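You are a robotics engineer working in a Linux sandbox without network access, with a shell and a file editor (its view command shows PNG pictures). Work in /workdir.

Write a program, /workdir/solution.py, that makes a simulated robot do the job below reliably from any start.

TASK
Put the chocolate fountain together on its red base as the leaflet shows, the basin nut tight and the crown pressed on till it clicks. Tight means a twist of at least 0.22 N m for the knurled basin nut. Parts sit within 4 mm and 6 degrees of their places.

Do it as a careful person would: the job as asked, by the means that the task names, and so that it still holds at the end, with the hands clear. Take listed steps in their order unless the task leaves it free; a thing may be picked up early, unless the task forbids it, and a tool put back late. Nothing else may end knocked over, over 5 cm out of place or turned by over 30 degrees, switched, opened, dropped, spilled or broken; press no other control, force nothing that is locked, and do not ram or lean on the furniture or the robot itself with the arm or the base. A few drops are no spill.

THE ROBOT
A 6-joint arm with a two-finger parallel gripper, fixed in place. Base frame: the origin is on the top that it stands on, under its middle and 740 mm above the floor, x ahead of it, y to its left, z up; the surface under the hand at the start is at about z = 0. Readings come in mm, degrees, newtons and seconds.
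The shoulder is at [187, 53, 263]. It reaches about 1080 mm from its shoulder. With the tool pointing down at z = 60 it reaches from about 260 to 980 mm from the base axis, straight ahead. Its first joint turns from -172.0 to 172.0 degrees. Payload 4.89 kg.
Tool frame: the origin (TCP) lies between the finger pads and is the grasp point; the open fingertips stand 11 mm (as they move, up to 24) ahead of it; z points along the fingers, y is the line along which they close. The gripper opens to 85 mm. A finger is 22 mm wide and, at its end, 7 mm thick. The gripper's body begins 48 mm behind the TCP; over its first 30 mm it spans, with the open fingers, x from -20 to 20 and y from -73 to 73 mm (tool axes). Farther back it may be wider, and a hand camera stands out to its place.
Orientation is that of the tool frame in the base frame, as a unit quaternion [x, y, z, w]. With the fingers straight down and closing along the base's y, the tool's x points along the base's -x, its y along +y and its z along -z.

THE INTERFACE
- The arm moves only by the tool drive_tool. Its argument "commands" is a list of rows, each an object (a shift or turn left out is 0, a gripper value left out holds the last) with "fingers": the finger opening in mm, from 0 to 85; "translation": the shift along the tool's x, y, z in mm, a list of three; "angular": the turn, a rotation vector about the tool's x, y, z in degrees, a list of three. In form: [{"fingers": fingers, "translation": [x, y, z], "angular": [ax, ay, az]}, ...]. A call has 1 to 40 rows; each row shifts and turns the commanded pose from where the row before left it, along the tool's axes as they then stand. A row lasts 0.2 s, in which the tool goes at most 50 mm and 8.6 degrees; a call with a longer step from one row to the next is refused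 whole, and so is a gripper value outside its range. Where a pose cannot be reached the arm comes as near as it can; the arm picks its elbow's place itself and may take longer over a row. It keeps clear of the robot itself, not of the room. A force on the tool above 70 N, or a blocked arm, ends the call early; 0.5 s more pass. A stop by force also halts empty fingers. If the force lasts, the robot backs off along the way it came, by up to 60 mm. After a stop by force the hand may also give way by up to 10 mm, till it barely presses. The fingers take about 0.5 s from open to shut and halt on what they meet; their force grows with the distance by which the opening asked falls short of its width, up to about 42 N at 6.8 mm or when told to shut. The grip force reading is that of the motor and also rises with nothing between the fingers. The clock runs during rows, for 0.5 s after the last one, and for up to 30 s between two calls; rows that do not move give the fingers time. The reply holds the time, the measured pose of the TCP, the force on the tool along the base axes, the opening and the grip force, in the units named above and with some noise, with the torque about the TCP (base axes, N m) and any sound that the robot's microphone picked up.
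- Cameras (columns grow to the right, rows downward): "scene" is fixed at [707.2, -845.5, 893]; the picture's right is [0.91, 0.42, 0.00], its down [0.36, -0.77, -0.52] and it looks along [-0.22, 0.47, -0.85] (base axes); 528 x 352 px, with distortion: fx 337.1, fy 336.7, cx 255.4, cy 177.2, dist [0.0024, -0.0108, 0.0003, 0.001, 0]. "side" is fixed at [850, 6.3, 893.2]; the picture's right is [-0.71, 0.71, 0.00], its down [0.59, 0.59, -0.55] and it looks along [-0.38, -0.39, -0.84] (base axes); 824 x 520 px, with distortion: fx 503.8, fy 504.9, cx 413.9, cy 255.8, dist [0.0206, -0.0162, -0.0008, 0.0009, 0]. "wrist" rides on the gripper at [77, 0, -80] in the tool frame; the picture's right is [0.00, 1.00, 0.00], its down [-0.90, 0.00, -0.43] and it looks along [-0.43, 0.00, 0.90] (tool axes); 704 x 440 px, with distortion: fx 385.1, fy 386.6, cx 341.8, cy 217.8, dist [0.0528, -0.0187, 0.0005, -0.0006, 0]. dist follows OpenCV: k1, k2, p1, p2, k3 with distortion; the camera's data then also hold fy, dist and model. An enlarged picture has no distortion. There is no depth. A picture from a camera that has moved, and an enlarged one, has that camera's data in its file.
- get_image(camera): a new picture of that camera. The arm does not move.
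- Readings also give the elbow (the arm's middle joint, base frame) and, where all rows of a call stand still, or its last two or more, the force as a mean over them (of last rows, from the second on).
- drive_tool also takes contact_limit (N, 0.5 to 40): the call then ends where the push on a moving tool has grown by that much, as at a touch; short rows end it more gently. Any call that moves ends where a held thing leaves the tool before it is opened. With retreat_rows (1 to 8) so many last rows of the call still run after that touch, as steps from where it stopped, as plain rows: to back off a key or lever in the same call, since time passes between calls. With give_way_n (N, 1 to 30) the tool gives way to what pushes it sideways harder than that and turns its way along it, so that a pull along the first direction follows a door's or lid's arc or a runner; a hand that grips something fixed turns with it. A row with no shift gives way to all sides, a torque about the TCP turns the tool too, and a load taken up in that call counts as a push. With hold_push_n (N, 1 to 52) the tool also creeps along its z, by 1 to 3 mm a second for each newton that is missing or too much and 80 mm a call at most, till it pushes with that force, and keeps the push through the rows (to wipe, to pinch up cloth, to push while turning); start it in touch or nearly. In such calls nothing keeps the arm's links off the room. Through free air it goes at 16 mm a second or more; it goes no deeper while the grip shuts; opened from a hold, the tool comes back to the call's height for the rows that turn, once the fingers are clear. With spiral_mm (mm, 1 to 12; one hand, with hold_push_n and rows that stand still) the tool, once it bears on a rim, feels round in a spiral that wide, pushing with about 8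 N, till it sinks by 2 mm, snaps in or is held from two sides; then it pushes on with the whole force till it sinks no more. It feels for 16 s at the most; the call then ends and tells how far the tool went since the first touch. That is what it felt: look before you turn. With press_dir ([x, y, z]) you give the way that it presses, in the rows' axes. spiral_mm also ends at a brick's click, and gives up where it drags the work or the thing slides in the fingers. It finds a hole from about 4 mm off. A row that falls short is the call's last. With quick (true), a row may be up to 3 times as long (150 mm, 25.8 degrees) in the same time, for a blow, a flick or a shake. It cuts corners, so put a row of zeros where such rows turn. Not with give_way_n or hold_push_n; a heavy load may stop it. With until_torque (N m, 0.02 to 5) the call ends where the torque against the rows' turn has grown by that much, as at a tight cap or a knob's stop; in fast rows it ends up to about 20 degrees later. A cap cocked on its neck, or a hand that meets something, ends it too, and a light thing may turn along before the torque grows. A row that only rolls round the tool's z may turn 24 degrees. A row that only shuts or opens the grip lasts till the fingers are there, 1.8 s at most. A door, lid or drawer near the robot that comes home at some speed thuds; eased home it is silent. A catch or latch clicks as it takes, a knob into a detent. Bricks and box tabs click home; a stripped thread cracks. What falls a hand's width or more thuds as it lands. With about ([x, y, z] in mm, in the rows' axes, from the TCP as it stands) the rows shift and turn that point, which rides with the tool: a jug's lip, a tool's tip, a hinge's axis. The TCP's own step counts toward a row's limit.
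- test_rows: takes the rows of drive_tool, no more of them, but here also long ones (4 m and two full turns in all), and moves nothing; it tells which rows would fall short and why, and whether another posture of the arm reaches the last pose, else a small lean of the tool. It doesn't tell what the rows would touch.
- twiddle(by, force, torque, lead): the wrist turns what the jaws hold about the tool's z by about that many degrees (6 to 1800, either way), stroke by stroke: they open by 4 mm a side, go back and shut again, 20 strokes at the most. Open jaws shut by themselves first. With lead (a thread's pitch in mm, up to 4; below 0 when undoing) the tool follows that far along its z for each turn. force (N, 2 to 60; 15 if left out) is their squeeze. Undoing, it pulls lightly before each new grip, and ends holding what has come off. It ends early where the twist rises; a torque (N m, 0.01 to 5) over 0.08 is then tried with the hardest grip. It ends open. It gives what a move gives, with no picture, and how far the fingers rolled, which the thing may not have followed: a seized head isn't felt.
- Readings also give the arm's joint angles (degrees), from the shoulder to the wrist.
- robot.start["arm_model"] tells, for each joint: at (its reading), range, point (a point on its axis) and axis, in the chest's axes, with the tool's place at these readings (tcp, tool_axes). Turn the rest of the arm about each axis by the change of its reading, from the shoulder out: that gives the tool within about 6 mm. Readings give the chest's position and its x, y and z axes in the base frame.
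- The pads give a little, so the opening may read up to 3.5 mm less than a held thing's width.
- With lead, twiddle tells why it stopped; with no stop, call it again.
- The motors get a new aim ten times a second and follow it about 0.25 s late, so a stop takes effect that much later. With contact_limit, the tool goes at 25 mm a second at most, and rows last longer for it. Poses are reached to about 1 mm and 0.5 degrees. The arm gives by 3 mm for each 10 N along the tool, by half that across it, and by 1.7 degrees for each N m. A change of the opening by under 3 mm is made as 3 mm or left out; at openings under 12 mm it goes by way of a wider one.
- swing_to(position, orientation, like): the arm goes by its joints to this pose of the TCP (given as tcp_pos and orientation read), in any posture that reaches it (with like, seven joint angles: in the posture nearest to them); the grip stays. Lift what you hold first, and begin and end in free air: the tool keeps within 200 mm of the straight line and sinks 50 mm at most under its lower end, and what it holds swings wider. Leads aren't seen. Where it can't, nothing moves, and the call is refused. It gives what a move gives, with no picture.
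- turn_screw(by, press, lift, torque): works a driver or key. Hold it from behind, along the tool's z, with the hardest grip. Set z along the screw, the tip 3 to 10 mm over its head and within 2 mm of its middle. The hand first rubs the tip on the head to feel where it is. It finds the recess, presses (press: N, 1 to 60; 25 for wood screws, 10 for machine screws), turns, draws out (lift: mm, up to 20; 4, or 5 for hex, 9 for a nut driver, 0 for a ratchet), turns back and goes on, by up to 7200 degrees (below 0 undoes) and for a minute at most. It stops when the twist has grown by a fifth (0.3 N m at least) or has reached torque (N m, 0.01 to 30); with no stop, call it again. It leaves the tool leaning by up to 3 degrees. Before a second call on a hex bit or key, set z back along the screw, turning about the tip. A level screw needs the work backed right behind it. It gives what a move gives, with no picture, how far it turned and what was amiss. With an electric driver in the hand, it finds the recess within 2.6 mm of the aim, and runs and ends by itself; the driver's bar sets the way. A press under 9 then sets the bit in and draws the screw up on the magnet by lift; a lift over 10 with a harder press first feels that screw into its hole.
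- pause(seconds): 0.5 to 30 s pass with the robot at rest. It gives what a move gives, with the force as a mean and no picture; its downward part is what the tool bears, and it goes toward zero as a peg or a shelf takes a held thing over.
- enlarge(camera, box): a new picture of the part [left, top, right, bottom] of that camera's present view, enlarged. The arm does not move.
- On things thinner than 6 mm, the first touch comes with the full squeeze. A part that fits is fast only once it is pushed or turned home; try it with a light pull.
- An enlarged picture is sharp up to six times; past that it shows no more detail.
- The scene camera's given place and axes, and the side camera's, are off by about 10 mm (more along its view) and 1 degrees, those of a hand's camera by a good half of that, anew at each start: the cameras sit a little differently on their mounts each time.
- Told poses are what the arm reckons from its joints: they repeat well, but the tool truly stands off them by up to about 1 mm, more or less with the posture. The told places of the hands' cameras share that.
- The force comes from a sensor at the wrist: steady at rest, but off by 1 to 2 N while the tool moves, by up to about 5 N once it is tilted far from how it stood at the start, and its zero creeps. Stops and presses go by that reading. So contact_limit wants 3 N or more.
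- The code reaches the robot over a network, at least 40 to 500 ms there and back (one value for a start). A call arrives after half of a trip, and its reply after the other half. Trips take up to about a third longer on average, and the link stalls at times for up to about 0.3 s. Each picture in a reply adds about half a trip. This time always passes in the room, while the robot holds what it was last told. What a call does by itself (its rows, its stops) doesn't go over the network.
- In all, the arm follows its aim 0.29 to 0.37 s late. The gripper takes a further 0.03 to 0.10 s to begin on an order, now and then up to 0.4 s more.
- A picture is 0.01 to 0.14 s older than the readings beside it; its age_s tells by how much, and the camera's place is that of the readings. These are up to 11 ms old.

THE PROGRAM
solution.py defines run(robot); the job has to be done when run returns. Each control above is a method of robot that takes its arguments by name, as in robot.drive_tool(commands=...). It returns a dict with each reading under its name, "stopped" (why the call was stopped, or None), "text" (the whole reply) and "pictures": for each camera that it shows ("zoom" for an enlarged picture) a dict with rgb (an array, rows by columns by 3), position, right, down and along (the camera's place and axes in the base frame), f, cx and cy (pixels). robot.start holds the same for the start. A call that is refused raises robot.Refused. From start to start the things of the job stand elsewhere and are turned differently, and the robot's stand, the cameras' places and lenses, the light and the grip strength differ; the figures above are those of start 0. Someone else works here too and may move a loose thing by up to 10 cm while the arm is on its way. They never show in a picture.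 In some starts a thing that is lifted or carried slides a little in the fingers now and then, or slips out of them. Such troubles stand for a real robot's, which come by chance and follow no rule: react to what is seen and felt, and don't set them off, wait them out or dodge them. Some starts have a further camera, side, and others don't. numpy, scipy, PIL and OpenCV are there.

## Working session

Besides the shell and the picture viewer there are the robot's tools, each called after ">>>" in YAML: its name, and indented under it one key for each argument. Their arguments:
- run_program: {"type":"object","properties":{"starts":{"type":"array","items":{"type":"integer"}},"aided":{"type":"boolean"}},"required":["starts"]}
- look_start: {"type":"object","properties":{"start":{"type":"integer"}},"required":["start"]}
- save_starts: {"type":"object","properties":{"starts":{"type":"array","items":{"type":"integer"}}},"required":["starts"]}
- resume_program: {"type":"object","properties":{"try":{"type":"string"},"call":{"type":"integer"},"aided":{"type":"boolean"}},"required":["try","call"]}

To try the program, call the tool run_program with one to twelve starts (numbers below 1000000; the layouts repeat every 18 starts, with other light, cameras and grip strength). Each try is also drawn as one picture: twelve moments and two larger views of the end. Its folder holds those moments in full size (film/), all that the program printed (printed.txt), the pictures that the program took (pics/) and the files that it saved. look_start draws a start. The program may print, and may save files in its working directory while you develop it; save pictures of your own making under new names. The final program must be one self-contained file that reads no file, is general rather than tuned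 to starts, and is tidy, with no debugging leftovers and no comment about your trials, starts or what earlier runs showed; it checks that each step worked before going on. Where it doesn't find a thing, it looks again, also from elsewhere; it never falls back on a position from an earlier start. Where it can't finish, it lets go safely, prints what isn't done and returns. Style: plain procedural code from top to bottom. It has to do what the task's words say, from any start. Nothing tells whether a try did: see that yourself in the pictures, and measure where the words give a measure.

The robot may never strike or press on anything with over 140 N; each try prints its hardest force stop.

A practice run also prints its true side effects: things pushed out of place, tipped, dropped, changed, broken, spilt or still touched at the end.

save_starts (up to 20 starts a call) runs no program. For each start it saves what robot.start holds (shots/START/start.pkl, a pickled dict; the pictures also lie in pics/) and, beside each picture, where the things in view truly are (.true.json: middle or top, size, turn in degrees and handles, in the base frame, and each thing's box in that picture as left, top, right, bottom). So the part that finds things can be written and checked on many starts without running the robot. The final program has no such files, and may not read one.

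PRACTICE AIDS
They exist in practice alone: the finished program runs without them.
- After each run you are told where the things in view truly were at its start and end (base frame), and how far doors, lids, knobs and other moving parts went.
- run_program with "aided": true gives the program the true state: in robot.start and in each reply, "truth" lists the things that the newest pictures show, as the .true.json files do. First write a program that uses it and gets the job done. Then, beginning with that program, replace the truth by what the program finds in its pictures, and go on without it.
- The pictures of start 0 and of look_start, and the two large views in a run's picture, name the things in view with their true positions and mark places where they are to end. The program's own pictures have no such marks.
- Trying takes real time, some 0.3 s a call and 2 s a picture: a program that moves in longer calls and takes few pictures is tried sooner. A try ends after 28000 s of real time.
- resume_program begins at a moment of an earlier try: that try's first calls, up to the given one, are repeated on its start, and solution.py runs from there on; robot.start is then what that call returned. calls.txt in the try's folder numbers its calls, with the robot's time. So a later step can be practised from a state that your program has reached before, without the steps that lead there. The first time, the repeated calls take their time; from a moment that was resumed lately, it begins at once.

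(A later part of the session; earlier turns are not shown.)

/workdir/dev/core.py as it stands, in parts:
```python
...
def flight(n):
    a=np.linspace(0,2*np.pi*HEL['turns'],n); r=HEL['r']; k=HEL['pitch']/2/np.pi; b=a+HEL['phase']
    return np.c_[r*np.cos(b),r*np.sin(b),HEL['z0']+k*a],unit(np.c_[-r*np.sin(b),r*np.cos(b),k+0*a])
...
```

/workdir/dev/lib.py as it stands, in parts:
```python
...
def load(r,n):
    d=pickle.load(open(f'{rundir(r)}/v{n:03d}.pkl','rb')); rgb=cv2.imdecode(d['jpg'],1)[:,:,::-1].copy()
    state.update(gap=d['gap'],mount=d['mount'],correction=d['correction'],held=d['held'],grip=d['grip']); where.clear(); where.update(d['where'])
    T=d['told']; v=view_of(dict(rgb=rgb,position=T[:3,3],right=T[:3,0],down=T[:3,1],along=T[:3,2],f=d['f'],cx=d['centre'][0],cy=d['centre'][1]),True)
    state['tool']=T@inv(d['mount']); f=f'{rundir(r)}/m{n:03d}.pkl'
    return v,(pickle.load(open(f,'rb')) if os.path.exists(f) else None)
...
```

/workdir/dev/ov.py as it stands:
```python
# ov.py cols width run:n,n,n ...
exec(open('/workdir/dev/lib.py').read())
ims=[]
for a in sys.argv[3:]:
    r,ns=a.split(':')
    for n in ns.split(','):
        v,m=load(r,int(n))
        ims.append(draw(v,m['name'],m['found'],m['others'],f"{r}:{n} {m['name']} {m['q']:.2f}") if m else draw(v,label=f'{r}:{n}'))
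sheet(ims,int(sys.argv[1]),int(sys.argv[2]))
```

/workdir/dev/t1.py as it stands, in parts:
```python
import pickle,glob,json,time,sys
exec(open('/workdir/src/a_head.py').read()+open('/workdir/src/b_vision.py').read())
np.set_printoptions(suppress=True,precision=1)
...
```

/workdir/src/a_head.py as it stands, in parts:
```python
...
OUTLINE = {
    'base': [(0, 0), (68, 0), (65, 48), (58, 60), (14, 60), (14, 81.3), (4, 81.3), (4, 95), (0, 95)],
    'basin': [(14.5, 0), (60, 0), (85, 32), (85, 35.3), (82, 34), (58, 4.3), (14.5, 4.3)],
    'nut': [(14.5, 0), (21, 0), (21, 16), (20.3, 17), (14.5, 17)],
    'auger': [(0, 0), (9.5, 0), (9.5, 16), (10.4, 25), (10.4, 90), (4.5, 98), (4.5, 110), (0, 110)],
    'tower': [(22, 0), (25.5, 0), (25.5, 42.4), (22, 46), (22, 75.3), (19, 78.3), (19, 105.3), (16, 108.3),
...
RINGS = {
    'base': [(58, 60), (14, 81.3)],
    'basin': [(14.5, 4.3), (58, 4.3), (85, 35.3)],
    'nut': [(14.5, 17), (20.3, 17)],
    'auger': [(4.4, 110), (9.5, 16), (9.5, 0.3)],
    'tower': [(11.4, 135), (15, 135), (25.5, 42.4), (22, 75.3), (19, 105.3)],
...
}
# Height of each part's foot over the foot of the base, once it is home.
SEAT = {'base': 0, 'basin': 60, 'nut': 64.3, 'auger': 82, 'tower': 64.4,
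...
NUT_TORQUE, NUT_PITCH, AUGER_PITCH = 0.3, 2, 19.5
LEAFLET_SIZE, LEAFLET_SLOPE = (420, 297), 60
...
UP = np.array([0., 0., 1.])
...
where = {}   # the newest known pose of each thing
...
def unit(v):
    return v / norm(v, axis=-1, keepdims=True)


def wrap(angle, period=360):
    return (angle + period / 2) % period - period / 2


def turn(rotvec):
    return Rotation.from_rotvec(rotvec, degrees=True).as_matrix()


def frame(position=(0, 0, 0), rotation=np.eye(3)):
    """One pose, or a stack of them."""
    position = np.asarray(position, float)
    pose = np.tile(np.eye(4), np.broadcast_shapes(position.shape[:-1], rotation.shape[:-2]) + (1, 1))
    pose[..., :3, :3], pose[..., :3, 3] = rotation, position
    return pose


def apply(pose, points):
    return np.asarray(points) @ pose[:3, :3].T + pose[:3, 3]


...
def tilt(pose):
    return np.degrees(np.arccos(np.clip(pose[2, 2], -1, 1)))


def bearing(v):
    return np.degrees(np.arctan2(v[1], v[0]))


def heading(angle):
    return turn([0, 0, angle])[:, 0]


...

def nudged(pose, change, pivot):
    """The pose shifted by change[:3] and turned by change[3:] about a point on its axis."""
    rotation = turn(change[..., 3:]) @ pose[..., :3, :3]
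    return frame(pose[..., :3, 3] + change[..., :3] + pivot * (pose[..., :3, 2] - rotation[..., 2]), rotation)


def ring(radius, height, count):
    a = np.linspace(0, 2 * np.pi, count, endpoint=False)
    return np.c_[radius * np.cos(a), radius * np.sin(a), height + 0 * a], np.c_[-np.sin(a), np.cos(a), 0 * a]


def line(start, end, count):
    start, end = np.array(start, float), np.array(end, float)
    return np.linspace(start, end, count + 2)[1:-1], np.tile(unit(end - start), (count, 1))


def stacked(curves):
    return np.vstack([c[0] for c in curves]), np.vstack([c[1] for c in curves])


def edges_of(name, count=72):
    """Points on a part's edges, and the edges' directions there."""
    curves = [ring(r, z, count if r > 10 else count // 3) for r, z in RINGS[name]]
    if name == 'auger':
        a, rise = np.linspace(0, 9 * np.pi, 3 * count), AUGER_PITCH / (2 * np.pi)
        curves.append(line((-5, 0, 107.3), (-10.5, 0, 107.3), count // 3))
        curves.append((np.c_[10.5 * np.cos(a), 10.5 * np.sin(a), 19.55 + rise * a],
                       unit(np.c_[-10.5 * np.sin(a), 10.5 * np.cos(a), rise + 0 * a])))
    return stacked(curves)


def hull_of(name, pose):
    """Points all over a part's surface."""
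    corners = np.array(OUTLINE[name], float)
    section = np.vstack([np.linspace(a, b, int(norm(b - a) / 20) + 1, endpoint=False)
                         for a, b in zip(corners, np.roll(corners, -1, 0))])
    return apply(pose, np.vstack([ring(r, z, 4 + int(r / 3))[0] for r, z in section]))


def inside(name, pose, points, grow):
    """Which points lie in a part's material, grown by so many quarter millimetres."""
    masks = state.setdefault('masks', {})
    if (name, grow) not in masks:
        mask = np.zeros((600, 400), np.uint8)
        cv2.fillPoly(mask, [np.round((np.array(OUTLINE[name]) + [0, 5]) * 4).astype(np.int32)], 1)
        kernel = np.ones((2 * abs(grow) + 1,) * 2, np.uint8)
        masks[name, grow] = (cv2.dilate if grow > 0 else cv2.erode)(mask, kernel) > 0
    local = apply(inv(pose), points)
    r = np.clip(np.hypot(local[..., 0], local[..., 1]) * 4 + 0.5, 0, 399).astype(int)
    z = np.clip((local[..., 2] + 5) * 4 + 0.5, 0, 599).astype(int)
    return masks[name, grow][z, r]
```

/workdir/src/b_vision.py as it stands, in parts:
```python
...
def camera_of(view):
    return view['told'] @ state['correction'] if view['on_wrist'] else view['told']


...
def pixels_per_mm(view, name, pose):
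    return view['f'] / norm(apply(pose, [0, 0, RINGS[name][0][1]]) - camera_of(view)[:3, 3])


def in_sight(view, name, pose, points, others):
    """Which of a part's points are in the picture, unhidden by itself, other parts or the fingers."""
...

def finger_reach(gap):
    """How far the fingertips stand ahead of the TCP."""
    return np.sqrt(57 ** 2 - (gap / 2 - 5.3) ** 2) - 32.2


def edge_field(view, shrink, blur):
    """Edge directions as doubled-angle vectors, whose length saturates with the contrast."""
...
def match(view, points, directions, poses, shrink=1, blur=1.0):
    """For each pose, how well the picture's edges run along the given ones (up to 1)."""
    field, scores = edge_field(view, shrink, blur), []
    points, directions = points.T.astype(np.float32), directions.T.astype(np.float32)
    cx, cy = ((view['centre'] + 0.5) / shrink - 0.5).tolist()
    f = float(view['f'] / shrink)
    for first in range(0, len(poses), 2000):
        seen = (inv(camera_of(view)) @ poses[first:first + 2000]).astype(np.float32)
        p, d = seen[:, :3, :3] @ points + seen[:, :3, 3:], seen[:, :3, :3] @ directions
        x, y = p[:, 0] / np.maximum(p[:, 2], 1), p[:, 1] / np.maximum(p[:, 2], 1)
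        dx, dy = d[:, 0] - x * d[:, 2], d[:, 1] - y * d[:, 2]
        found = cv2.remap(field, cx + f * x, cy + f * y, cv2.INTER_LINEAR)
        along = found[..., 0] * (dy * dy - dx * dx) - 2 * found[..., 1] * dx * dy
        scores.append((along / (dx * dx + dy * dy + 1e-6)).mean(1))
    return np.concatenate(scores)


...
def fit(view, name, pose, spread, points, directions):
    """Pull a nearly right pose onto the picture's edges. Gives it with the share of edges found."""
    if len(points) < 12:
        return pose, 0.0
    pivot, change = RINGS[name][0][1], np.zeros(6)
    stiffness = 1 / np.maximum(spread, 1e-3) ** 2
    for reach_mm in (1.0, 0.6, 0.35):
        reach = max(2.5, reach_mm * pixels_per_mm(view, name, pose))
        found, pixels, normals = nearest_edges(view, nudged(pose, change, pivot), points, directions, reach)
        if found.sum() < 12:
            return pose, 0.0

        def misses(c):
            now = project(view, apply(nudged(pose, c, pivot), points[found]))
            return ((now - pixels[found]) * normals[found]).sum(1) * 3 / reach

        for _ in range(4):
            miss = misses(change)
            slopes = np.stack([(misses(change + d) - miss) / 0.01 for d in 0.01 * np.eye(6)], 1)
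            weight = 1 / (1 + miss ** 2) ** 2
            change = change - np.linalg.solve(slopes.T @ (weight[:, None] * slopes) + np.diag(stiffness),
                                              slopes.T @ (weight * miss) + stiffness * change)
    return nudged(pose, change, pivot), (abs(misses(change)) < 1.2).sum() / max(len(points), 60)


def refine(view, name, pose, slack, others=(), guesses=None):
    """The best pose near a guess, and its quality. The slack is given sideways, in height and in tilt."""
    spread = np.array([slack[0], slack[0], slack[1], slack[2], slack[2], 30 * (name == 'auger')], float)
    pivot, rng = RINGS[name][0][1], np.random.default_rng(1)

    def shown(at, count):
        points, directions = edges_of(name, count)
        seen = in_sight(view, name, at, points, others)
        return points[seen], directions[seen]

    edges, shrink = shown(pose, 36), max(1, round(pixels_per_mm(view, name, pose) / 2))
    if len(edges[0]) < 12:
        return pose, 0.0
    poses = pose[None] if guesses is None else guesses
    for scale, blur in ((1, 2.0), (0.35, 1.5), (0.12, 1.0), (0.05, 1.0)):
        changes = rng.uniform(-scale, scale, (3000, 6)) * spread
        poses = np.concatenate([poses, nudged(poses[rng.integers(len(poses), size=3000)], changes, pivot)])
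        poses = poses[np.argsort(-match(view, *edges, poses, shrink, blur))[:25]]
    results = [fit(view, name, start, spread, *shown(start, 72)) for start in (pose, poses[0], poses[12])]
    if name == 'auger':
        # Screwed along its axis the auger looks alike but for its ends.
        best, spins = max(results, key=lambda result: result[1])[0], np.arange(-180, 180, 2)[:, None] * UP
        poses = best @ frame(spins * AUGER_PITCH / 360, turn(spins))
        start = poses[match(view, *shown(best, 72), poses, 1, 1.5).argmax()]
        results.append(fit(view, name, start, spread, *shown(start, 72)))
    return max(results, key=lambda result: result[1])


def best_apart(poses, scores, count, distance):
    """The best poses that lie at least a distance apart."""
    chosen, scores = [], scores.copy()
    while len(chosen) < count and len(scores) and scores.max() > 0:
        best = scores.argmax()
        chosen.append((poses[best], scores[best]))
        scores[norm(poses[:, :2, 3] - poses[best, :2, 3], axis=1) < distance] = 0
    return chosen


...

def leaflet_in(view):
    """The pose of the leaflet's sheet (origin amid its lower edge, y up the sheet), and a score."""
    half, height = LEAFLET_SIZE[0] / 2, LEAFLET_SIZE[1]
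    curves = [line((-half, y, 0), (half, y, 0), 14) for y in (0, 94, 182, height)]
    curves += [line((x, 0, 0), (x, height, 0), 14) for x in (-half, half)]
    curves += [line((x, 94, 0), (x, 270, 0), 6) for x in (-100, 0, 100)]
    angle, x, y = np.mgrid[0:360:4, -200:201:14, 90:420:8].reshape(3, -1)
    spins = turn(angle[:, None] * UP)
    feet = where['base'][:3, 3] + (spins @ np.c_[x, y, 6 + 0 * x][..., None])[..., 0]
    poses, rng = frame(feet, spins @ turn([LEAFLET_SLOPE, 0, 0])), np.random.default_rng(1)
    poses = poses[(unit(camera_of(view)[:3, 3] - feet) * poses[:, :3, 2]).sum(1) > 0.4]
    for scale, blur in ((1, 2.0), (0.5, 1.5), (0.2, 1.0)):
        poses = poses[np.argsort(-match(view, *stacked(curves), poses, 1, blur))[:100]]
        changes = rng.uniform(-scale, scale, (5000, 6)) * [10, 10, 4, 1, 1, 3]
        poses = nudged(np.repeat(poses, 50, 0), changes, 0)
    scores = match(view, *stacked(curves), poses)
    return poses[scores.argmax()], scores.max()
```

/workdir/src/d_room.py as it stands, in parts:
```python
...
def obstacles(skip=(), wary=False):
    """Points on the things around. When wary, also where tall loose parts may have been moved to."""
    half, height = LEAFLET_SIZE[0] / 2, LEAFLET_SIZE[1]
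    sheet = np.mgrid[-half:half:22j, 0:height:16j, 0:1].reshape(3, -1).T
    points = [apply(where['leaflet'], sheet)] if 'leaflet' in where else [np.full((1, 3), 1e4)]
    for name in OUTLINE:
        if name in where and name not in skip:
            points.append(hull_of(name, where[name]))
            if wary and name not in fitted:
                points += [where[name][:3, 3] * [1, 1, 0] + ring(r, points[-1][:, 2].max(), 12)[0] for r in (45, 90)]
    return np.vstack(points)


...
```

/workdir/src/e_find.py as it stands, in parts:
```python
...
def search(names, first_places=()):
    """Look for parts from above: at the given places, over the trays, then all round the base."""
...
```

```bash
cd /workdir; grep -E "wide|zoom|tip " runs/018_start26/log.txt | cut -c1-230; W=$(grep -E " wide " runs/018_start26/log.txt | awk '{print $3}' | paste -sd,); python3 dev/ov.py 3 620 18:$W; cp /tmp/m.png /tmp/w.png
```

```text
  88.3 tip tower True
 117.3 tip auger True
 148.2 tip nut True
 177.4 tip crown True
 209.2 tip small tier True
 239.7 tip medium tier True
 293.4 tip large tier True
 316.4 wide 53 [ 467.2 -697.1    4. ]
 316.4 zoom 54 {'name': 'fountain tower', 'centre': [482.0, -754.0, 27.0], 'size': [51.0, 51.0, 135.0], 'yaw': 111.0, 'tilt': 96, 'foot_top_z': [-15.0, 69.0]}
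 316.4 zoom 55 {'name': 'knurled basin nut', 'centre': [397.0, -585.0, 25.0], 'size': [42.0, 42.0, 17.0], 'yaw': 113.0, 'tilt': 90, 'foot_top_z': [2.0, 48.0]}
 324.1 wide 56 [ 467.2 -697.1    4. ]
 324.1 zoom 57 {'name': 'fountain tower', 'centre': [482.0, -754.0, 27.0], 'size': [51.0, 51.0, 135.0], 'yaw': 111.0, 'tilt': 96, 'foot_top_z': [-15.0, 69.0]}
 324.1 zoom 58 {'name': 'knurled basin nut', 'centre': [397.0, -585.0, 25.0], 'size': [42.0, 42.0, 17.0], 'yaw': 113.0, 'tilt': 90, 'foot_top_z': [2.0, 48.0]}
 328.7 wide 59 [ 467.2 -697.1    4. ]
 328.7 zoom 60 {'name': 'fountain tower', 'centre': [482.0, -754.0, 27.0], 'size': [51.0, 51.0, 135.0], 'yaw': 111.0, 'tilt': 96, 'foot_top_z': [-15.0, 69.0]}
 328.7 zoom 61 {'name': 'knurled basin nut', 'centre': [397.0, -585.0, 25.0], 'size': [42.0, 42.0, 17.0], 'yaw': 113.0, 'tilt': 90, 'foot_top_z': [2.0, 48.0]}
 333.3 wide 62 [ 616.  -408.9    0. ]
 333.3 zoom 63 {'name': 'fountain auger', 'centre': [643.0, -437.0, 11.0], 'size': [21.0, 21.0, 110.0], 'yaw': 169.0, 'tilt': 90, 'foot_top_z': [-3.0, 24.0]}
 337.0 wide 64 [ 616.  -408.9    0. ]
 337.0 zoom 65 {'name': 'fountain auger', 'centre': [643.0, -437.0, 11.0], 'size': [21.0, 21.0, 110.0], 'yaw': 169.0, 'tilt': 90, 'foot_top_z': [-3.0, 24.0]}
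 337.0 zoom 66 {'name': 'medium fountain tier', 'centre': [529.0, -200.0, 19.0], 'size': [100.0, 100.0, 30.0], 'yaw': -23.0, 'tilt': 180, 'foot_top_z': [4.0, 34.0]}
 341.1 wide 67 [ 616.  -408.9    0. ]
 341.1 zoom 68 {'name': 'fountain auger', 'centre': [643.0, -437.0, 11.0], 'size': [21.0, 21.0, 110.0], 'yaw': 169.0, 'tilt': 90, 'foot_top_z': [-3.0, 24.0]}
 345.4 wide 69 [ 487.  -169.9   69.1]
 345.4 zoom 70 {'name': 'large fountain tier', 'centre': [456.0, -57.0, 21.0], 'size': [124.0, 124.0, 30.0], 'yaw': 100.0, 'tilt': 175, 'foot_top_z': [-1.0, 43.0]}
 345.4 zoom 71 {'name': 'medium fountain tier', 'centre': [529.0, -200.0, 19.0], 'size': [100.0, 100.0, 30.0], 'yaw': -23.0, 'tilt': 180, 'foot_top_z': [4.0, 34.0]}
 345.4 zoom 72 {'name': 'small fountain tier', 'centre': [543.0, -73.0, 19.0], 'size': [76.0, 76.0, 30.0], 'yaw': 132.0, 'tilt': 180, 'foot_top_z': [4.0, 34.0]}
 350.2 wide 73 [ 487.  -169.9   69.1]
 350.2 zoom 74 {'name': 'large fountain tier', 'centre': [456.0, -57.0, 21.0], 'size': [124.0, 124.0, 30.0], 'yaw': 100.0, 'tilt': 175, 'foot_top_z': [-1.0, 43.0]}
 350.2 zoom 75 {'name': 'medium fountain tier', 'centre': [529.0, -200.0, 19.0], 'size': [100.0, 100.0, 30.0], 'yaw': -23.0, 'tilt': 180, 'foot_top_z': [4.0, 34.0]}
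 350.2 zoom 76 {'name': 'small fountain tier', 'centre': [543.0, -73.0, 19.0], 'size': [76.0, 76.0, 30.0], 'yaw': 132.0, 'tilt': 180, 'foot_top_z': [4.0, 34.0]}
 354.4 wide 77 [ 487.  -169.9   69.1]
 354.4 zoom 78 {'name': 'large fountain tier', 'centre': [456.0, -57.0, 21.0], 'size': [124.0, 124.0, 30.0], 'yaw': 100.0, 'tilt': 175, 'foot_top_z': [-1.0, 43.0]}
 354.4 zoom 79 {'name': 'medium fountain tier', 'centre': [529.0, -200.0, 19.0], 'size': [100.0, 100.0, 30.0], 'yaw': -23.0, 'tilt': 180, 'foot_top_z': [4.0, 34.0]}
 354.4 zoom 80 {'name': 'small fountain tier', 'centre': [543.0, -73.0, 19.0], 'size': [76.0, 76.0, 30.0], 'yaw': 132.0, 'tilt': 180, 'foot_top_z': [4.0, 34.0]}
```

View /tmp/w.png

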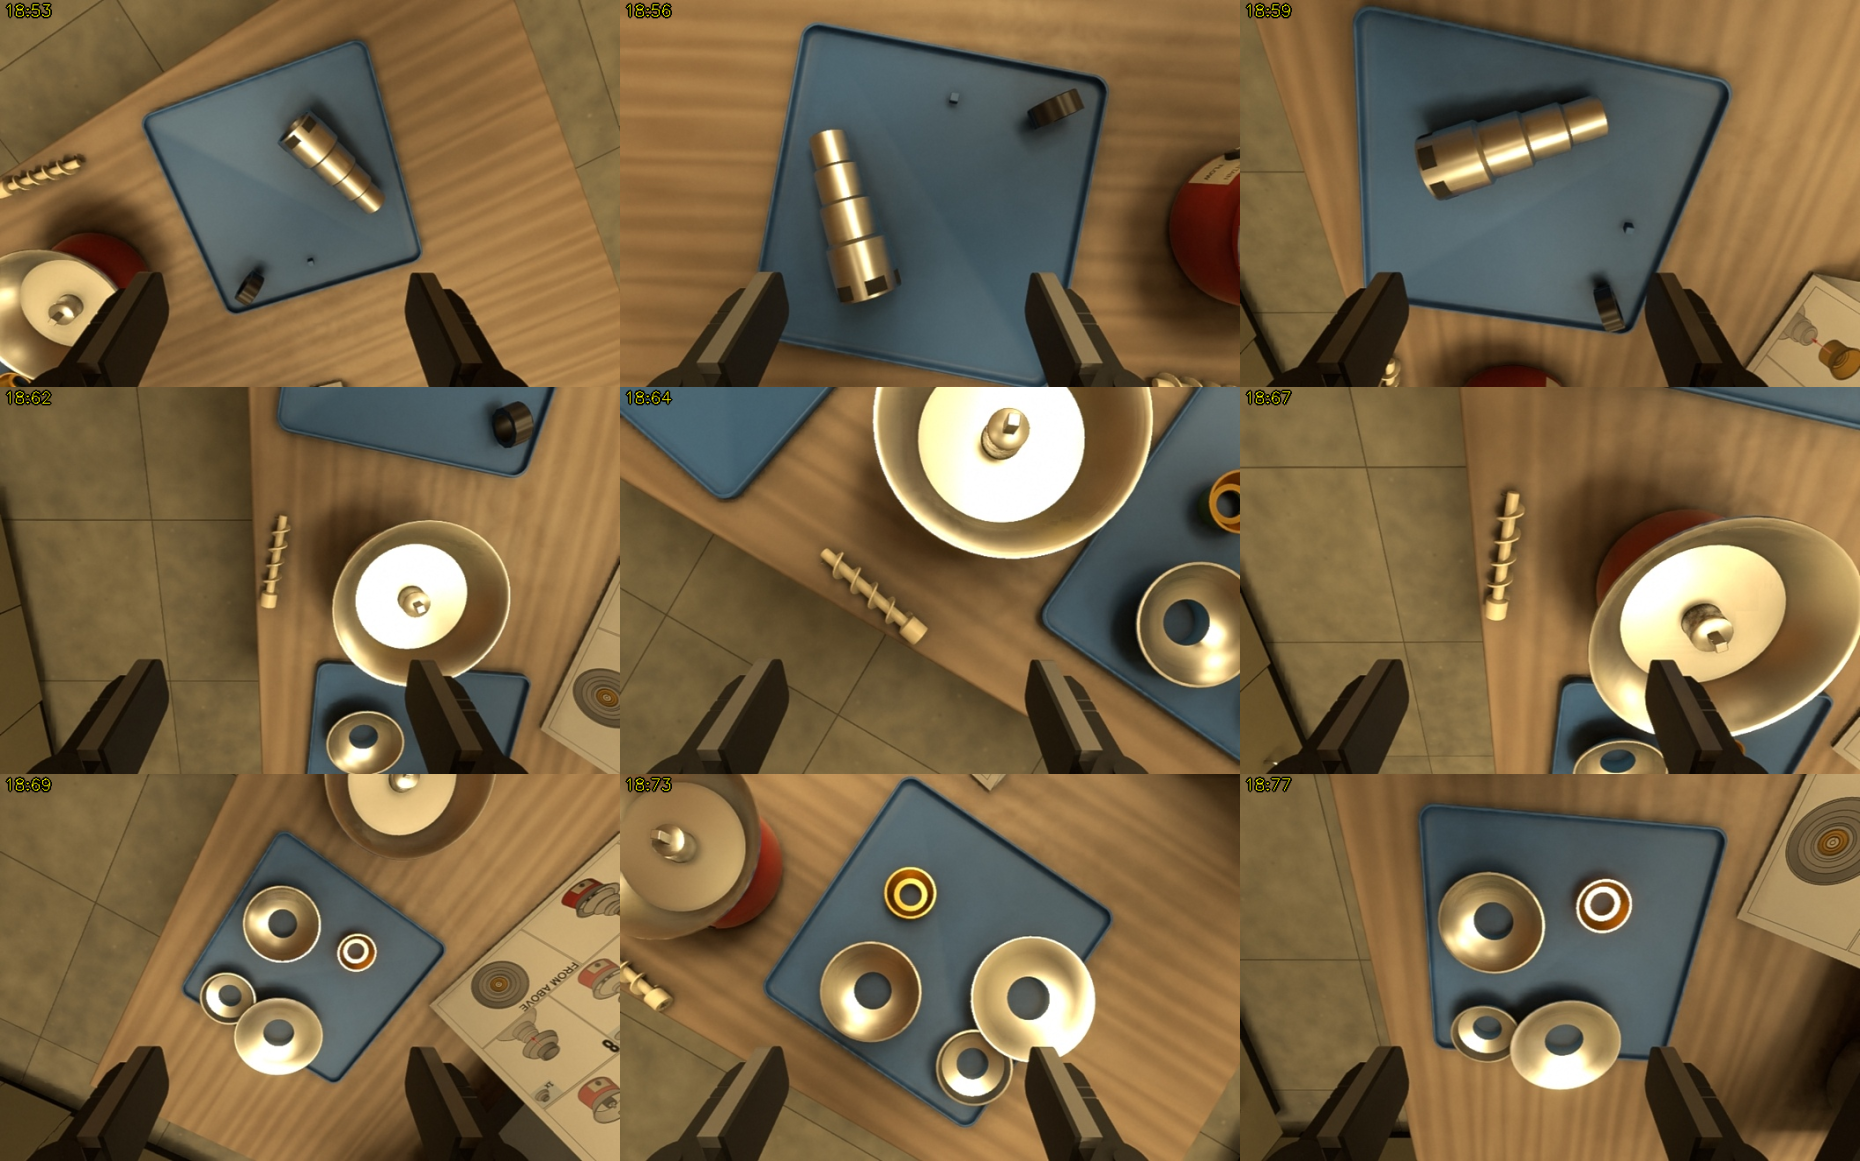

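```bash
cd /workdir; python3 dev/ov.py 3 620 18:54,57,60,55,58,61,63,65,68,74,75,76
```

```text
(no output)
```

View /tmp/m.png

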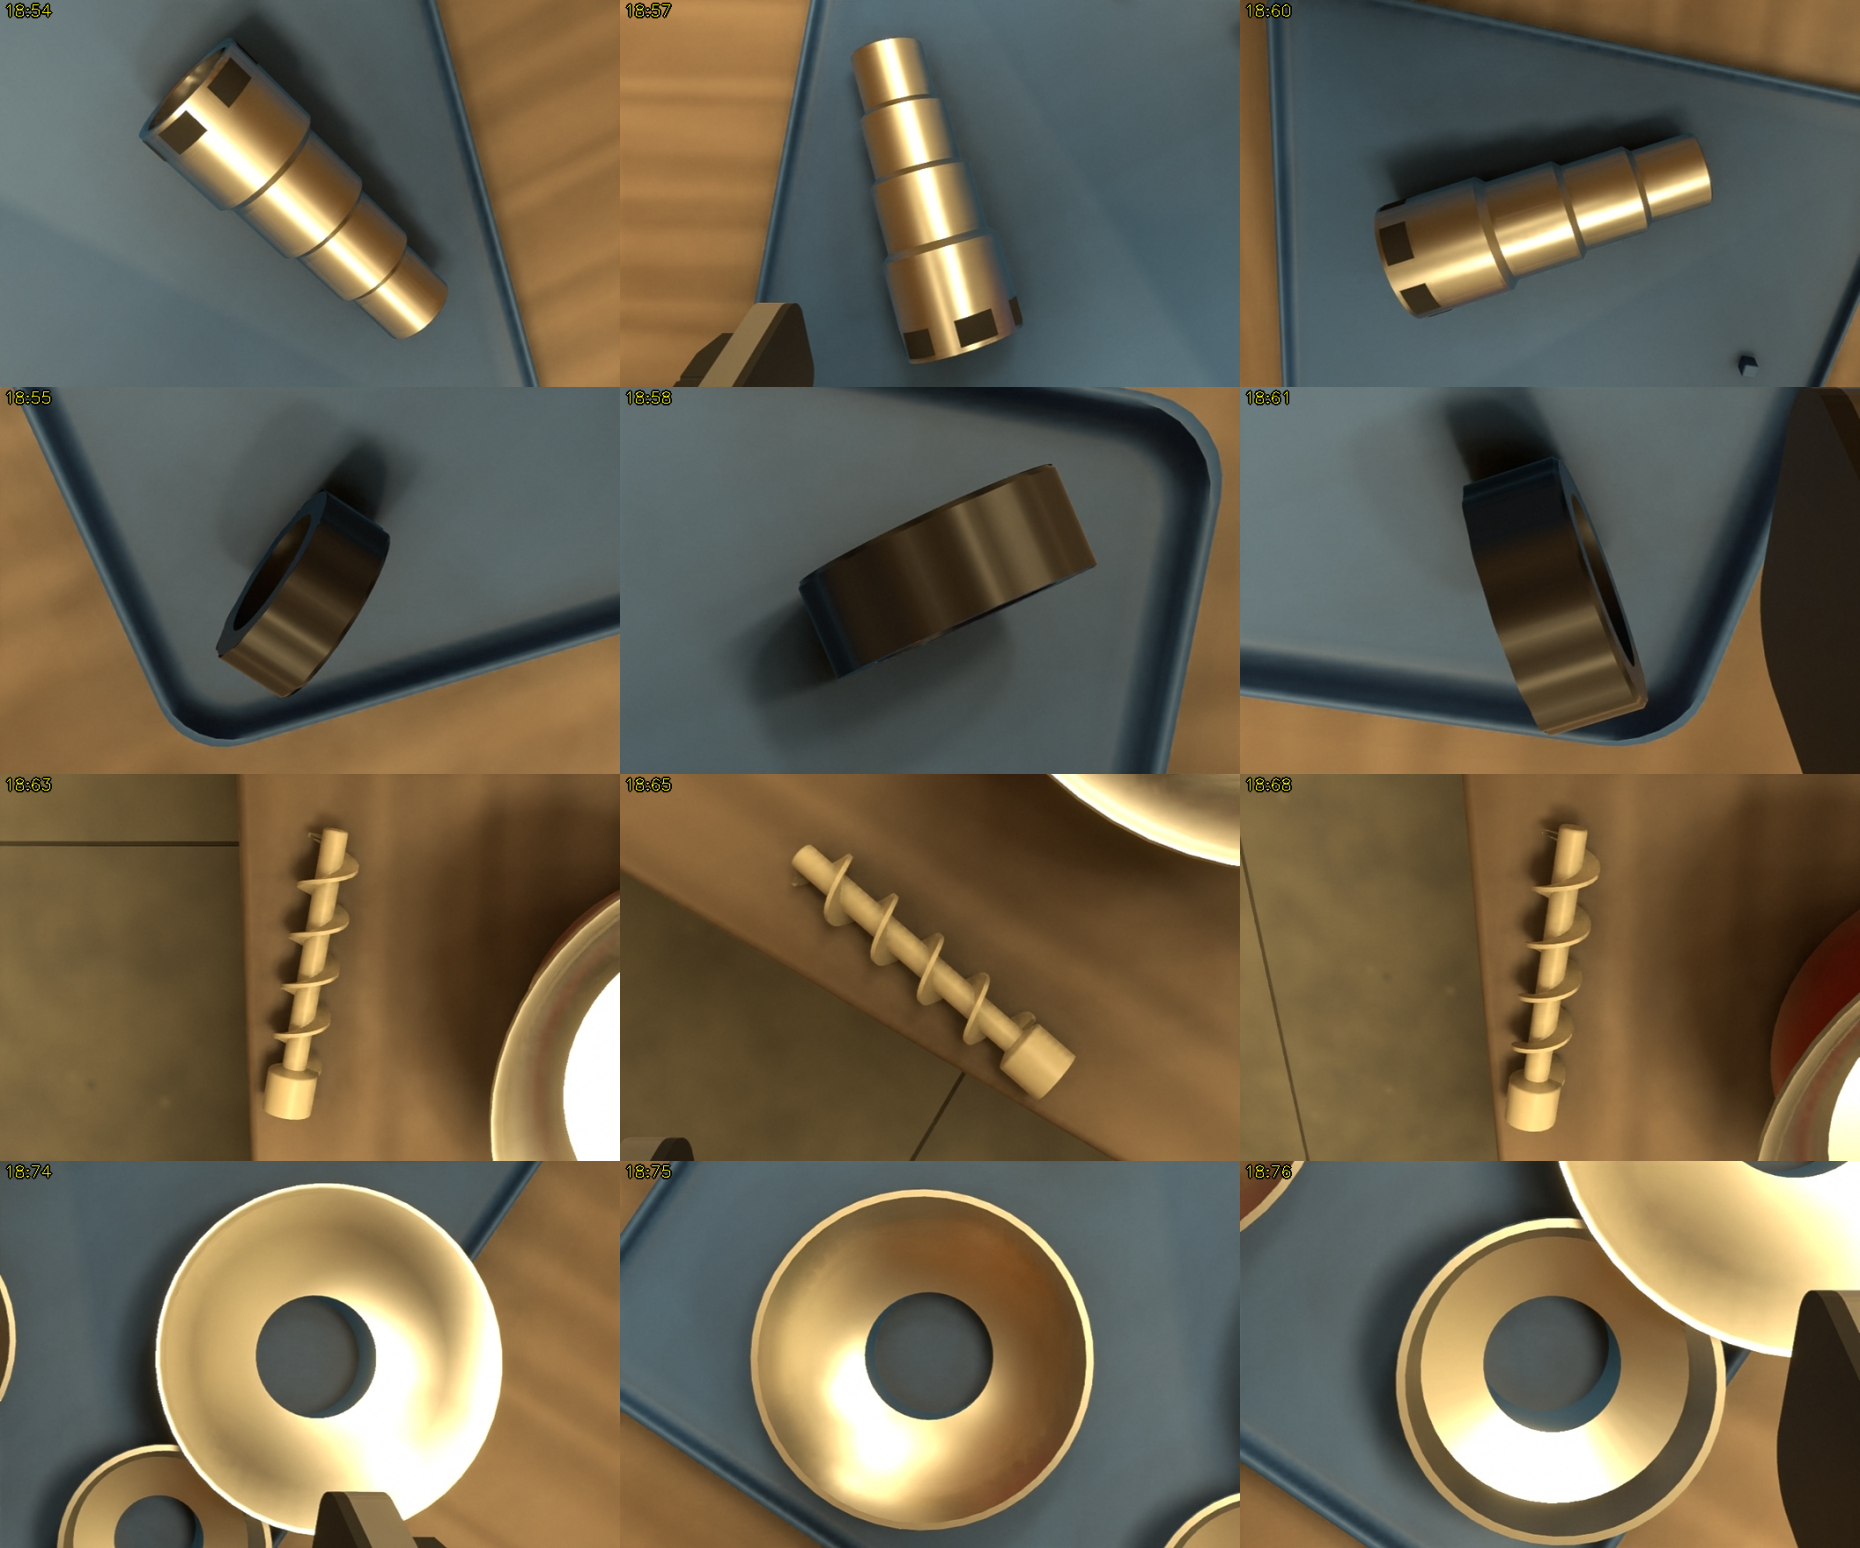

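```bash
cd /workdir; cp -r src /tmp/src_v1; cp -r src dev/src_v1; python3 - <<'E'
p='src/a_head.py'; s=open(p).read()
s=s.replace('''# Height of each part's foot over''','''# Further edges that show from the side or from below.
LOWER_RINGS = {
    'base': [],
    'basin': [(14.5, 0), (60, 0)],
    'nut': [(14.5, 0), (21, 0)],
    'auger': [],
    'tower': [(22, 0), (25.5, 0), (22, 46), (19, 78.3), (16, 108.3)],
    'large tier': [(22.5, 14), (59, 0), (62, 0)],
    'medium tier': [(19.5, 14), (47, 0), (50, 0)],
    'small tier': [(16.5, 14), (35, 0), (38, 0)],
    'crown': [(12, 8), (16.3, 0), (19, 0)],
}
# Height of each part's foot over''')
a=s.index('def nudged'); b=s.index('def ring(')
s=s[:a]+'''def nudged(pose, change, pivot=0):
    """The pose shifted by change[:3] and turned by change[3:], in its own axes and about a point on its axis."""
    rotation = turn(change[..., 3:])
    return pose @ frame(change[..., :3] + pivot * (UP - rotation[..., 2]), rotation)


'''+s[b:]
a=s.index('def edges_of'); b=s.index('def hull_of')
s=s[:a]+'''def sides_of(name):
    """The straight pieces of a part's half section, as pairs of corners."""
    corners = np.array(OUTLINE[name], float)
    return zip(corners, np.roll(corners, -1, 0))


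def edges_of(name, count=72, eye=1000 * UP):
    """Points on the edges that a part may show to an eye, and the edges' directions there."""
    from_aside = unit(eye - middle_of(name))[2] < 0.45
    curves = [ring(r, z, count if r > 10 else count // 3) for r, z in RINGS[name] + LOWER_RINGS[name] * int(from_aside)]
    if name == 'auger':
        a, rise = np.linspace(0, 9 * np.pi, 3 * count), AUGER_PITCH / (2 * np.pi)
        curves.append(line((-5, 0, 107.3), (-10.5, 0, 107.3), count // 12 if from_aside else count // 3))
        curves.append((np.c_[10.5 * np.cos(a), 10.5 * np.sin(a), 19.55 + rise * a],
                       unit(np.c_[-10.5 * np.sin(a), 10.5 * np.cos(a), rise + 0 * a])))
    for (r0, z0), (r1, z1) in sides_of(name) if from_aside else ():
        cosine = (r0 + (r1 - r0) * (eye[2] - z0) / max(z1 - z0, 1e-3)) / max(norm(eye[:2]), 1e-3)
        if z1 > z0 + 5 and r0 > 0 and abs(cosine) < 1:
            for side in (-1, 1):
                outward = heading(bearing(eye) + side * np.degrees(np.arccos(cosine)))
                curves.append(line(r0 * outward + z0 * UP, r1 * outward + z1 * UP, int((z1 - z0) * count / 100) + 1))
    return stacked(curves)


def middle_of(name):
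    return UP * max(z for _, z in OUTLINE[name]) / 2


def reach_down(name, upness):
    """How far a part reaches under its middle when the vertical part of its axis is this."""
    r, z = (np.array(OUTLINE[name]) - middle_of(name)[1:]).T
    upness = np.clip(upness, -1, 1)[..., None]
    return (r * np.sqrt(1 - upness ** 2) - z * upness).max(-1)


'''+s[b:]
a=s.index('def hull_of'); b=s.index('def inside')
s=s[:a]+'''def hull_of(name, pose, spacing=16):
    """Points all over a part's surface."""
    section = np.vstack([np.linspace(a, b, int(norm(b - a) / spacing) + 1, endpoint=False) for a, b in sides_of(name)])
    return apply(pose, np.vstack([ring(r, z, 4 + int(6 * r / spacing))[0] for r, z in section]))


'''+s[b:]
s=s.replace("""'auger': [(0, 0), (9.5, 0), (9.5, 16), (10.4, 25), (10.4, 90), (4.5, 98), (4.5, 110), (0, 110)],""","""'auger': [(0, 0), (9.5, 0), (9.5, 16), (4.5, 16), (4.5, 110), (0, 110)],""")
open(p,'w').write(s)
E
sed -n 1,30p dev/t3.py; nproc
```

```text
exec(open('/workdir/dev/lib.py').read())
for n in (21,44,45,46,47,50,51,52,53,54,57,58,59):
    v,m=load(13,n); t=time.time(); T,q=refine(v,'auger',m['pose'],(4,4,2),m['others']); print(n,show(T),round(q,2),'was',show(m['found']),round(m['q'],2),round(time.time()-t,2))
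for n in (6,18):
    v,m=load(13,n); where.clear()
    for name in ORDER:
        t=time.time(); print(n,name,[(np.round(p[:2,3]).tolist(),round(float(s),2),round(float(refine(v,name,p,(4,2,0))[1]),2)) for p,s in upright_candidates(v,name,0)],round(time.time()-t,1))
2
```

```bash
cd /workdir; python3 - <<'E'
p='src/a_head.py'; s=open(p).read()
s=s.replace('''        a, rise = np.linspace(0, 9 * np.pi, 3 * count), AUGER_PITCH / (2 * np.pi)
        curves.append(line((-5, 0, 107.3), (-10.5, 0, 107.3), count // 12 if from_aside else count // 3))
        curves.append((np.c_[10.5 * np.cos(a), 10.5 * np.sin(a), 19.55 + rise * a],
                       unit(np.c_[-10.5 * np.sin(a), 10.5 * np.cos(a), rise + 0 * a])))
''','''        curves += [flight(3 * count), line((-5, 0, 107.3), (-10.5, 0, 107.3), count // (12 if from_aside else 3))]
''')
s=s.replace('''def stacked(''','''def flight(count):
    """The outer edge of the auger's screw."""
    a, rise = np.linspace(0, 9 * np.pi, count), AUGER_PITCH / (2 * np.pi)
    return (np.c_[10.5 * np.cos(a), 10.5 * np.sin(a), 19.55 + rise * a],
            unit(np.c_[-10.5 * np.sin(a), 10.5 * np.cos(a), rise + 0 * a]))


def stacked(''')
s=s.replace('''    return apply(pose, np.vstack([ring(r, z, 4 + int(6 * r / spacing))[0] for r, z in section]))
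''','''    curves = [ring(r, z, 4 + int(6 * r / spacing)) for r, z in section] + [flight(30)] * (name == 'auger')
    return apply(pose, stacked(curves)[0])
''')
a=s.index('    local = apply(inv(pose), points)\n    r = np.clip')
s=s[:a]+'''    x, y, z = np.moveaxis(apply(inv(pose), points), -1, 0)
    r = np.hypot(x, y)
    within = masks[name, grow][np.clip(z * 4 + 20.5, 0, 599).astype(int), np.clip(r * 4 + 0.5, 0, 399).astype(int)]
    if name == 'auger':
        under_screw = (19.55 + np.arctan2(y, x) / (2 * np.pi) * AUGER_PITCH - z) % AUGER_PITCH
        within |= (r < 10.5 + grow / 4) & (under_screw < 1.8) & (z > 17) & (z + under_screw < 107.3)
    return within


'''
open(p,'w').write(s)

p='src/b_vision.py'; s=open(p).read()
s=s.replace('''def finger_reach(gap):''','''def shown_edges(view, name, pose, others, count):
    points, directions = edges_of(name, count, apply(inv(pose), camera_of(view)[:3, 3]))
    seen = in_sight(view, name, pose, points, others)
    return points[seen], directions[seen]


def finger_reach(gap):''')
s=s.replace("pivot, change = RINGS[name][0][1], np.zeros(6)","pivot, change = points[:, 2].mean(), np.zeros(6)")
a=s.index('def refine'); b=s.index('def best_apart')
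s=s[:a]+'''def refine(view, name, pose, slack, others=(), guesses=None):
    """The best pose near a guess, and its quality. The slack is given across the axis, along it and in tilt."""
    spread = np.array([slack[0], slack[0], slack[1], slack[2], slack[2], 30 * (name == 'auger')], float)
    edges, rng = shown_edges(view, name, pose, others, 36), np.random.default_rng(1)
    if len(edges[0]) < 12:
        return pose, 0.0

    def best_fit(starts):
        results = [fit(view, name, start, spread, *shown_edges(view, name, start, others, 72)) for start in starts]
        return max(results, key=lambda result: result[1])

    poses, shrink = pose[None] if guesses is None else guesses, max(1, round(pixels_per_mm(view, name, pose) / 2))
    for scale, blur in ((1, 2.0), (0.35, 1.5), (0.12, 1.0), (0.05, 1.0)):
        changes = rng.uniform(-scale, scale, (3000, 6)) * spread
        poses = np.concatenate([poses, nudged(poses[rng.integers(len(poses), size=3000)], changes, edges[0][:, 2].mean())])
        poses = poses[np.argsort(-match(view, *edges, poses, shrink, blur))[:25]]
    best, quality = best_fit([pose, poses[0], poses[12]])
    if name == 'auger':
        # Screwed along its axis the auger looks alike but for its ends.
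        spins = np.arange(-380, 381, 10)[:, None] * UP
        poses = best @ frame(spins * AUGER_PITCH / 360, turn(spins))
        scores = [match(view, *shown_edges(view, name, start, others, 36), start[None], shrink) for start in poses]
        return best_fit([best, *poses[np.argsort(-np.ravel(scores))[:4]]])
    return best, quality


'''+s[b:]
s=s.replace("scores.append((along / (dx * dx + dy * dy + 1e-6)).mean(1))","scores.append((along / (dx * dx + dy * dy + 1e-6)).sum(1) / max(points.shape[1], 12))")
s=s.replace('''    field, scores = edge_field(view, shrink, blur), []
''','''    if not len(points):
        return np.zeros(len(poses))
    field, scores = edge_field(view, shrink, blur), []
''')
# leaflet
a=s.index('def leaflet_in')
s=s[:a]+'''def on_leaflet(points):
    """From the sheet's own axes to those of its stand."""
    return points @ turn([LEAFLET_SLOPE, 0, 0]).T


def leaflet_in(view):
    """The pose of the leaflet's stand (origin amid the sheet's lower edge, y to its back), and a score."""
    half, height = LEAFLET_SIZE[0] / 2, LEAFLET_SIZE[1]
    curves = [line((-half, y, 0), (half, y, 0), 14) for y in (0, 94, 182, height)]
    curves += [line((x, 0, 0), (x, height, 0), 14) for x in (-half, half)]
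    curves += [line((x, 94, 0), (x, 270, 0), 6) for x in (-100, 0, 100)]
    edges = [on_leaflet(part) for part in stacked(curves)]
    angle, x, y = np.mgrid[0:360:4, -200:201:14, 90:420:8].reshape(3, -1)
    poses = frame(where['base'][:3, 3], turn(angle[:, None] * UP)) @ frame(np.c_[x, y, 6 + 0 * x])
    facing = (unit(camera_of(view)[:3, 3] - poses[:, :3, 3]) * (poses[:, :3, :3] @ on_leaflet(UP))).sum(1)
    poses, rng = poses[facing > 0.4], np.random.default_rng(1)
    for scale, blur in ((1, 2.0), (0.5, 1.5), (0.2, 1.0)):
        poses = poses[np.argsort(-match(view, *edges, poses, 1, blur))[:100]]
        poses = nudged(np.repeat(poses, 50, 0), rng.uniform(-scale, scale, (5000, 6)) * [10, 10, 4, 1, 1, 3])
    scores = match(view, *edges, poses)
    return poses[scores.argmax()], scores.max()


'''
open(p,'w').write(s)
p='src/d_room.py'; s=open(p).read()
s=s.replace("apply(where['leaflet'], sheet)","apply(where['leaflet'], on_leaflet(sheet))")
open(p,'w').write(s)
E
cat > dev/reg.py <<'E'
# reg.py names runs...   re-fit saved close-ups, compare with the logged truth
exec(open('/workdir/dev/lib.py').read())
import re
names=sys.argv[1].split(','); Q={}
for r in sys.argv[2:]:
  for d in sorted(glob.glob(f'/workdir/runs/{int(r.split(".")[0]):03d}_start'+(r.split('.')[1] if '.' in r else '*'))):
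    f=d+'/log.txt' if os.path.exists(d+'/log.txt') else d+'/printed.txt'; key=r.split('.')[0]+'.'+d.split('start')[1]
    for l in open(f):
        m=re.search(r'v(\d+) ([a-z ]+) q ([\d.]+) .*true \[(.*?)\] z \[(.*?)\] tilt (\d+) yaw (\S+)$',l)
        if not m or not any(m.group(2).startswith(n) for n in names): continue
        v,mm=load(key,int(m.group(1)))
        if mm is None: continue
        t=time.time(); T,q=refine(v,mm['name'],mm['pose'],mm['spread'],mm['others'],mm['guesses']); t=time.time()-t
        xy=np.array(m.group(4).split(','),float); z=np.mean(np.array(m.group(5).split(','),float)); c=apply(T,middle_of(mm['name'])); e=c-np.r_[xy,z]
        ye=wrap(bearing(T[:3,0])-float(m.group(7))) if mm['name']=='auger' else 0
        Q.setdefault(mm['name'],[]).append((q,mm['q'],norm(e),ye,t))
        if q<.68 or norm(e)>3 or abs(ye)>4: print(key,m.group(1),mm['name'],'q',round(q,2),'was',round(mm['q'],2),'err',e.round(1),'yaw',round(ye),'tilt',round(tilt(T),1),m.group(6),flush=True)
for k,v in Q.items():
    v=np.array(v); print(k,len(v),'q pct',np.percentile(v[:,0],[5,25,50]),'was',np.percentile(v[:,1],[5,25,50]),'err',np.percentile(v[:,2],[50,95]),'yaw',np.percentile(v[:,3],[5,50,95]),'t',v[:,4].mean().round(2))
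E
timeout 550 python3 dev/reg.py auger 17
```

```text
17.25 10 auger q 0.28 was 0.29 err [ 19.8 443.8   2.6] yaw 140 tilt 0.7 0
17.25 44 auger q 0.88 was 0.88 err [ 0.6 -0.9  0.2] yaw 7 tilt 0.1 0
17.26 10 auger q 0.31 was 0.25 err [ 26.1 444.5   1.9] yaw -77 tilt 0.9 0
17.28 40 auger q 0.89 was 0.63 err [0.2 1.  0.2] yaw 13 tilt 0.2 0
17.28 42 auger q 0.8 was 0.51 err [-0.2  1.4  0.8] yaw 30 tilt 0.2 0
17.28 45 auger q 0.81 was 0.58 err [-0.7  1.2  1.2] yaw 26 tilt 0.3 1
17.28 46 auger q 0.82 was 0.54 err [-0.6  0.3  1.1] yaw 30 tilt 0.2 0
17.28 53 auger q 0.38 was 0.36 err [  -2.    -2.4 -104.1] yaw 110 tilt 0.6 0
17.28 54 auger q 0.31 was 0.29 err [  9.1  15.4 -79.9] yaw 84 tilt 0.6 0
17.28 56 auger q 0.24 was 0.23 err [116.5 290.6 -91.7] yaw -95 tilt 0.9 0
17.28 58 auger q 0.25 was 0.32 err [ -89.6 -357.   -78.7] yaw 14 tilt 0.4 0
17.28 59 auger q 0.31 was 0.26 err [ -83.7 -379.6  -80.2] yaw -150 tilt 0.5 0
17.28 62 auger q 0.41 was 0.46 err [-190.8  149.3  -79. ] yaw 114 tilt 0.3 0
17.28 64 auger q 0.4 was 0.41 err [-188.3  154.3  -84.1] yaw 173 tilt 0.6 0
17.28 65 auger q 0.38 was 0.35 err [-189.4  146.  -100.1] yaw -175 tilt 0.9 0
17.28 67 auger q 0.14 was 0.17 err [-52.6 307.  -82.6] yaw 21 tilt 0.3 0
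17.28 69 auger q 0.34 was 0.24 err [ -0.4 -14.1 -87.7] yaw -122 tilt 0.3 0
17.28 72 auger q 0.44 was 0.44 err [-190.6  150.1  -78.2] yaw 114 tilt 0.4 0
17.28 74 auger q 0.38 was 0.36 err [-188.1  155.4  -79.2] yaw -180 tilt 0.9 0
17.28 75 auger q 0.4 was 0.34 err [-189.8  145.3 -102.1] yaw 180 tilt 0.7 0
17.28 77 auger q 0.28 was 0.28 err [  7.2 194.8 -82.5] yaw -117 tilt 1.1 0
17.28 81 auger q 0.44 was 0.42 err [-190.   151.1  -75.4] yaw 117 tilt 0.5 0
17.28 83 auger q 0.39 was 0.41 err [-188.4  154.6  -83.5] yaw 176 tilt 0.1 0
17.28 84 auger q 0.37 was 0.37 err [-189.7  145.4 -103.3] yaw 146 tilt 0.9 0
17.28 86 auger q 0.21 was 0.16 err [-46.  307.6 -78.4] yaw 113 tilt 1.0 0
17.28 87 auger q 0.31 was 0.27 err [  7.1 189.7 -78.3] yaw -99 tilt 1.4 0
17.28 89 auger q 0.3 was 0.29 err [  3.6 -18.7 -85. ] yaw 168 tilt 0.3 0
17.28 92 auger q 0.43 was 0.44 err [-190.4  150.1  -77.3] yaw 118 tilt 0.4 0
17.28 94 auger q 0.31 was 0.36 err [-192.2  142.7  -92.7] yaw 174 tilt 0.3 0
17.28 95 auger q 0.39 was 0.42 err [-188.4  154.6  -83.3] yaw 175 tilt 0.3 0
17.28 100 auger q 0.42 was 0.44 err [-190.4  150.1  -76.9] yaw 118 tilt 0.4 0
17.28 102 auger q 0.37 was 0.39 err [-189.   154.   -87.6] yaw 155 tilt 0.5 0
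17.28 104 auger q 0.31 was 0.24 err [  7.2 194.2 -84.1] yaw -114 tilt 0.7 0
17.28 108 auger q 0.43 was 0.44 err [-190.4  149.5  -78.9] yaw 114 tilt 0.3 0
17.28 110 auger q 0.38 was 0.36 err [-189.9  145.6 -100.7] yaw -176 tilt 0.8 0
17.28 111 auger q 0.4 was 0.41 err [-188.7  154.8  -83.3] yaw 174 tilt 0.3 0
17.28 113 auger q 0.15 was 0.21 err [-47.5 309.5 -91.6] yaw 96 tilt 0.6 0
17.28 117 auger q 0.42 was 0.46 err [-190.3  150.5  -76.2] yaw 115 tilt 0.5 0
17.28 119 auger q 0.35 was 0.4 err [-188.2  154.3  -85.3] yaw 167 tilt 0.6 0
17.28 120 auger q 0.34 was 0.31 err [-194.   145.4  -93.2] yaw 111 tilt 0.5 0
17.28 125 auger q 0.41 was 0.45 err [-190.6  149.8  -77.4] yaw 115 tilt 0.6 0
17.28 127 auger q 0.38 was 0.37 err [-188.1  154.7  -62.6] yaw 172 tilt 0.4 0
17.28 128 auger q 0.36 was 0.37 err [-189.5  145.4 -102.9] yaw 146 tilt 0.8 0
17.28 130 auger q 0.16 was 0.17 err [-53.1 308.2 -82.4] yaw 19 tilt 0.3 0
17.28 131 auger q 0.29 was 0.3 err [  7.5 189.5 -76.5] yaw -99 tilt 0.4 0
17.28 135 auger q 0.42 was 0.43 err [-191.   149.3  -79.2] yaw 115 tilt 0.3 0
17.29 10 auger q 0.34 was 0.32 err [ 27.4 464.9   2.1] yaw 162 tilt 0.4 0
17.30 10 auger q 0.35 was 0.34 err [-14.5 508.2  -1.6] yaw 126 tilt 0.6 0
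17.35 10 auger q 0.35 was 0.29 err [ -1.2 455.   -6.3] yaw 124 tilt 1.0 0
17.35 11 auger q 0.14 was 0.14 err [-14.4 584.7  -2.2] yaw 146 tilt 0.7 0
auger 115 q pct [0.25 0.38 0.8 ] was [0.23 0.37 0.7 ] err [  1.59 411.11] yaw [-114.99    0.79  172.55] t 0.56
```

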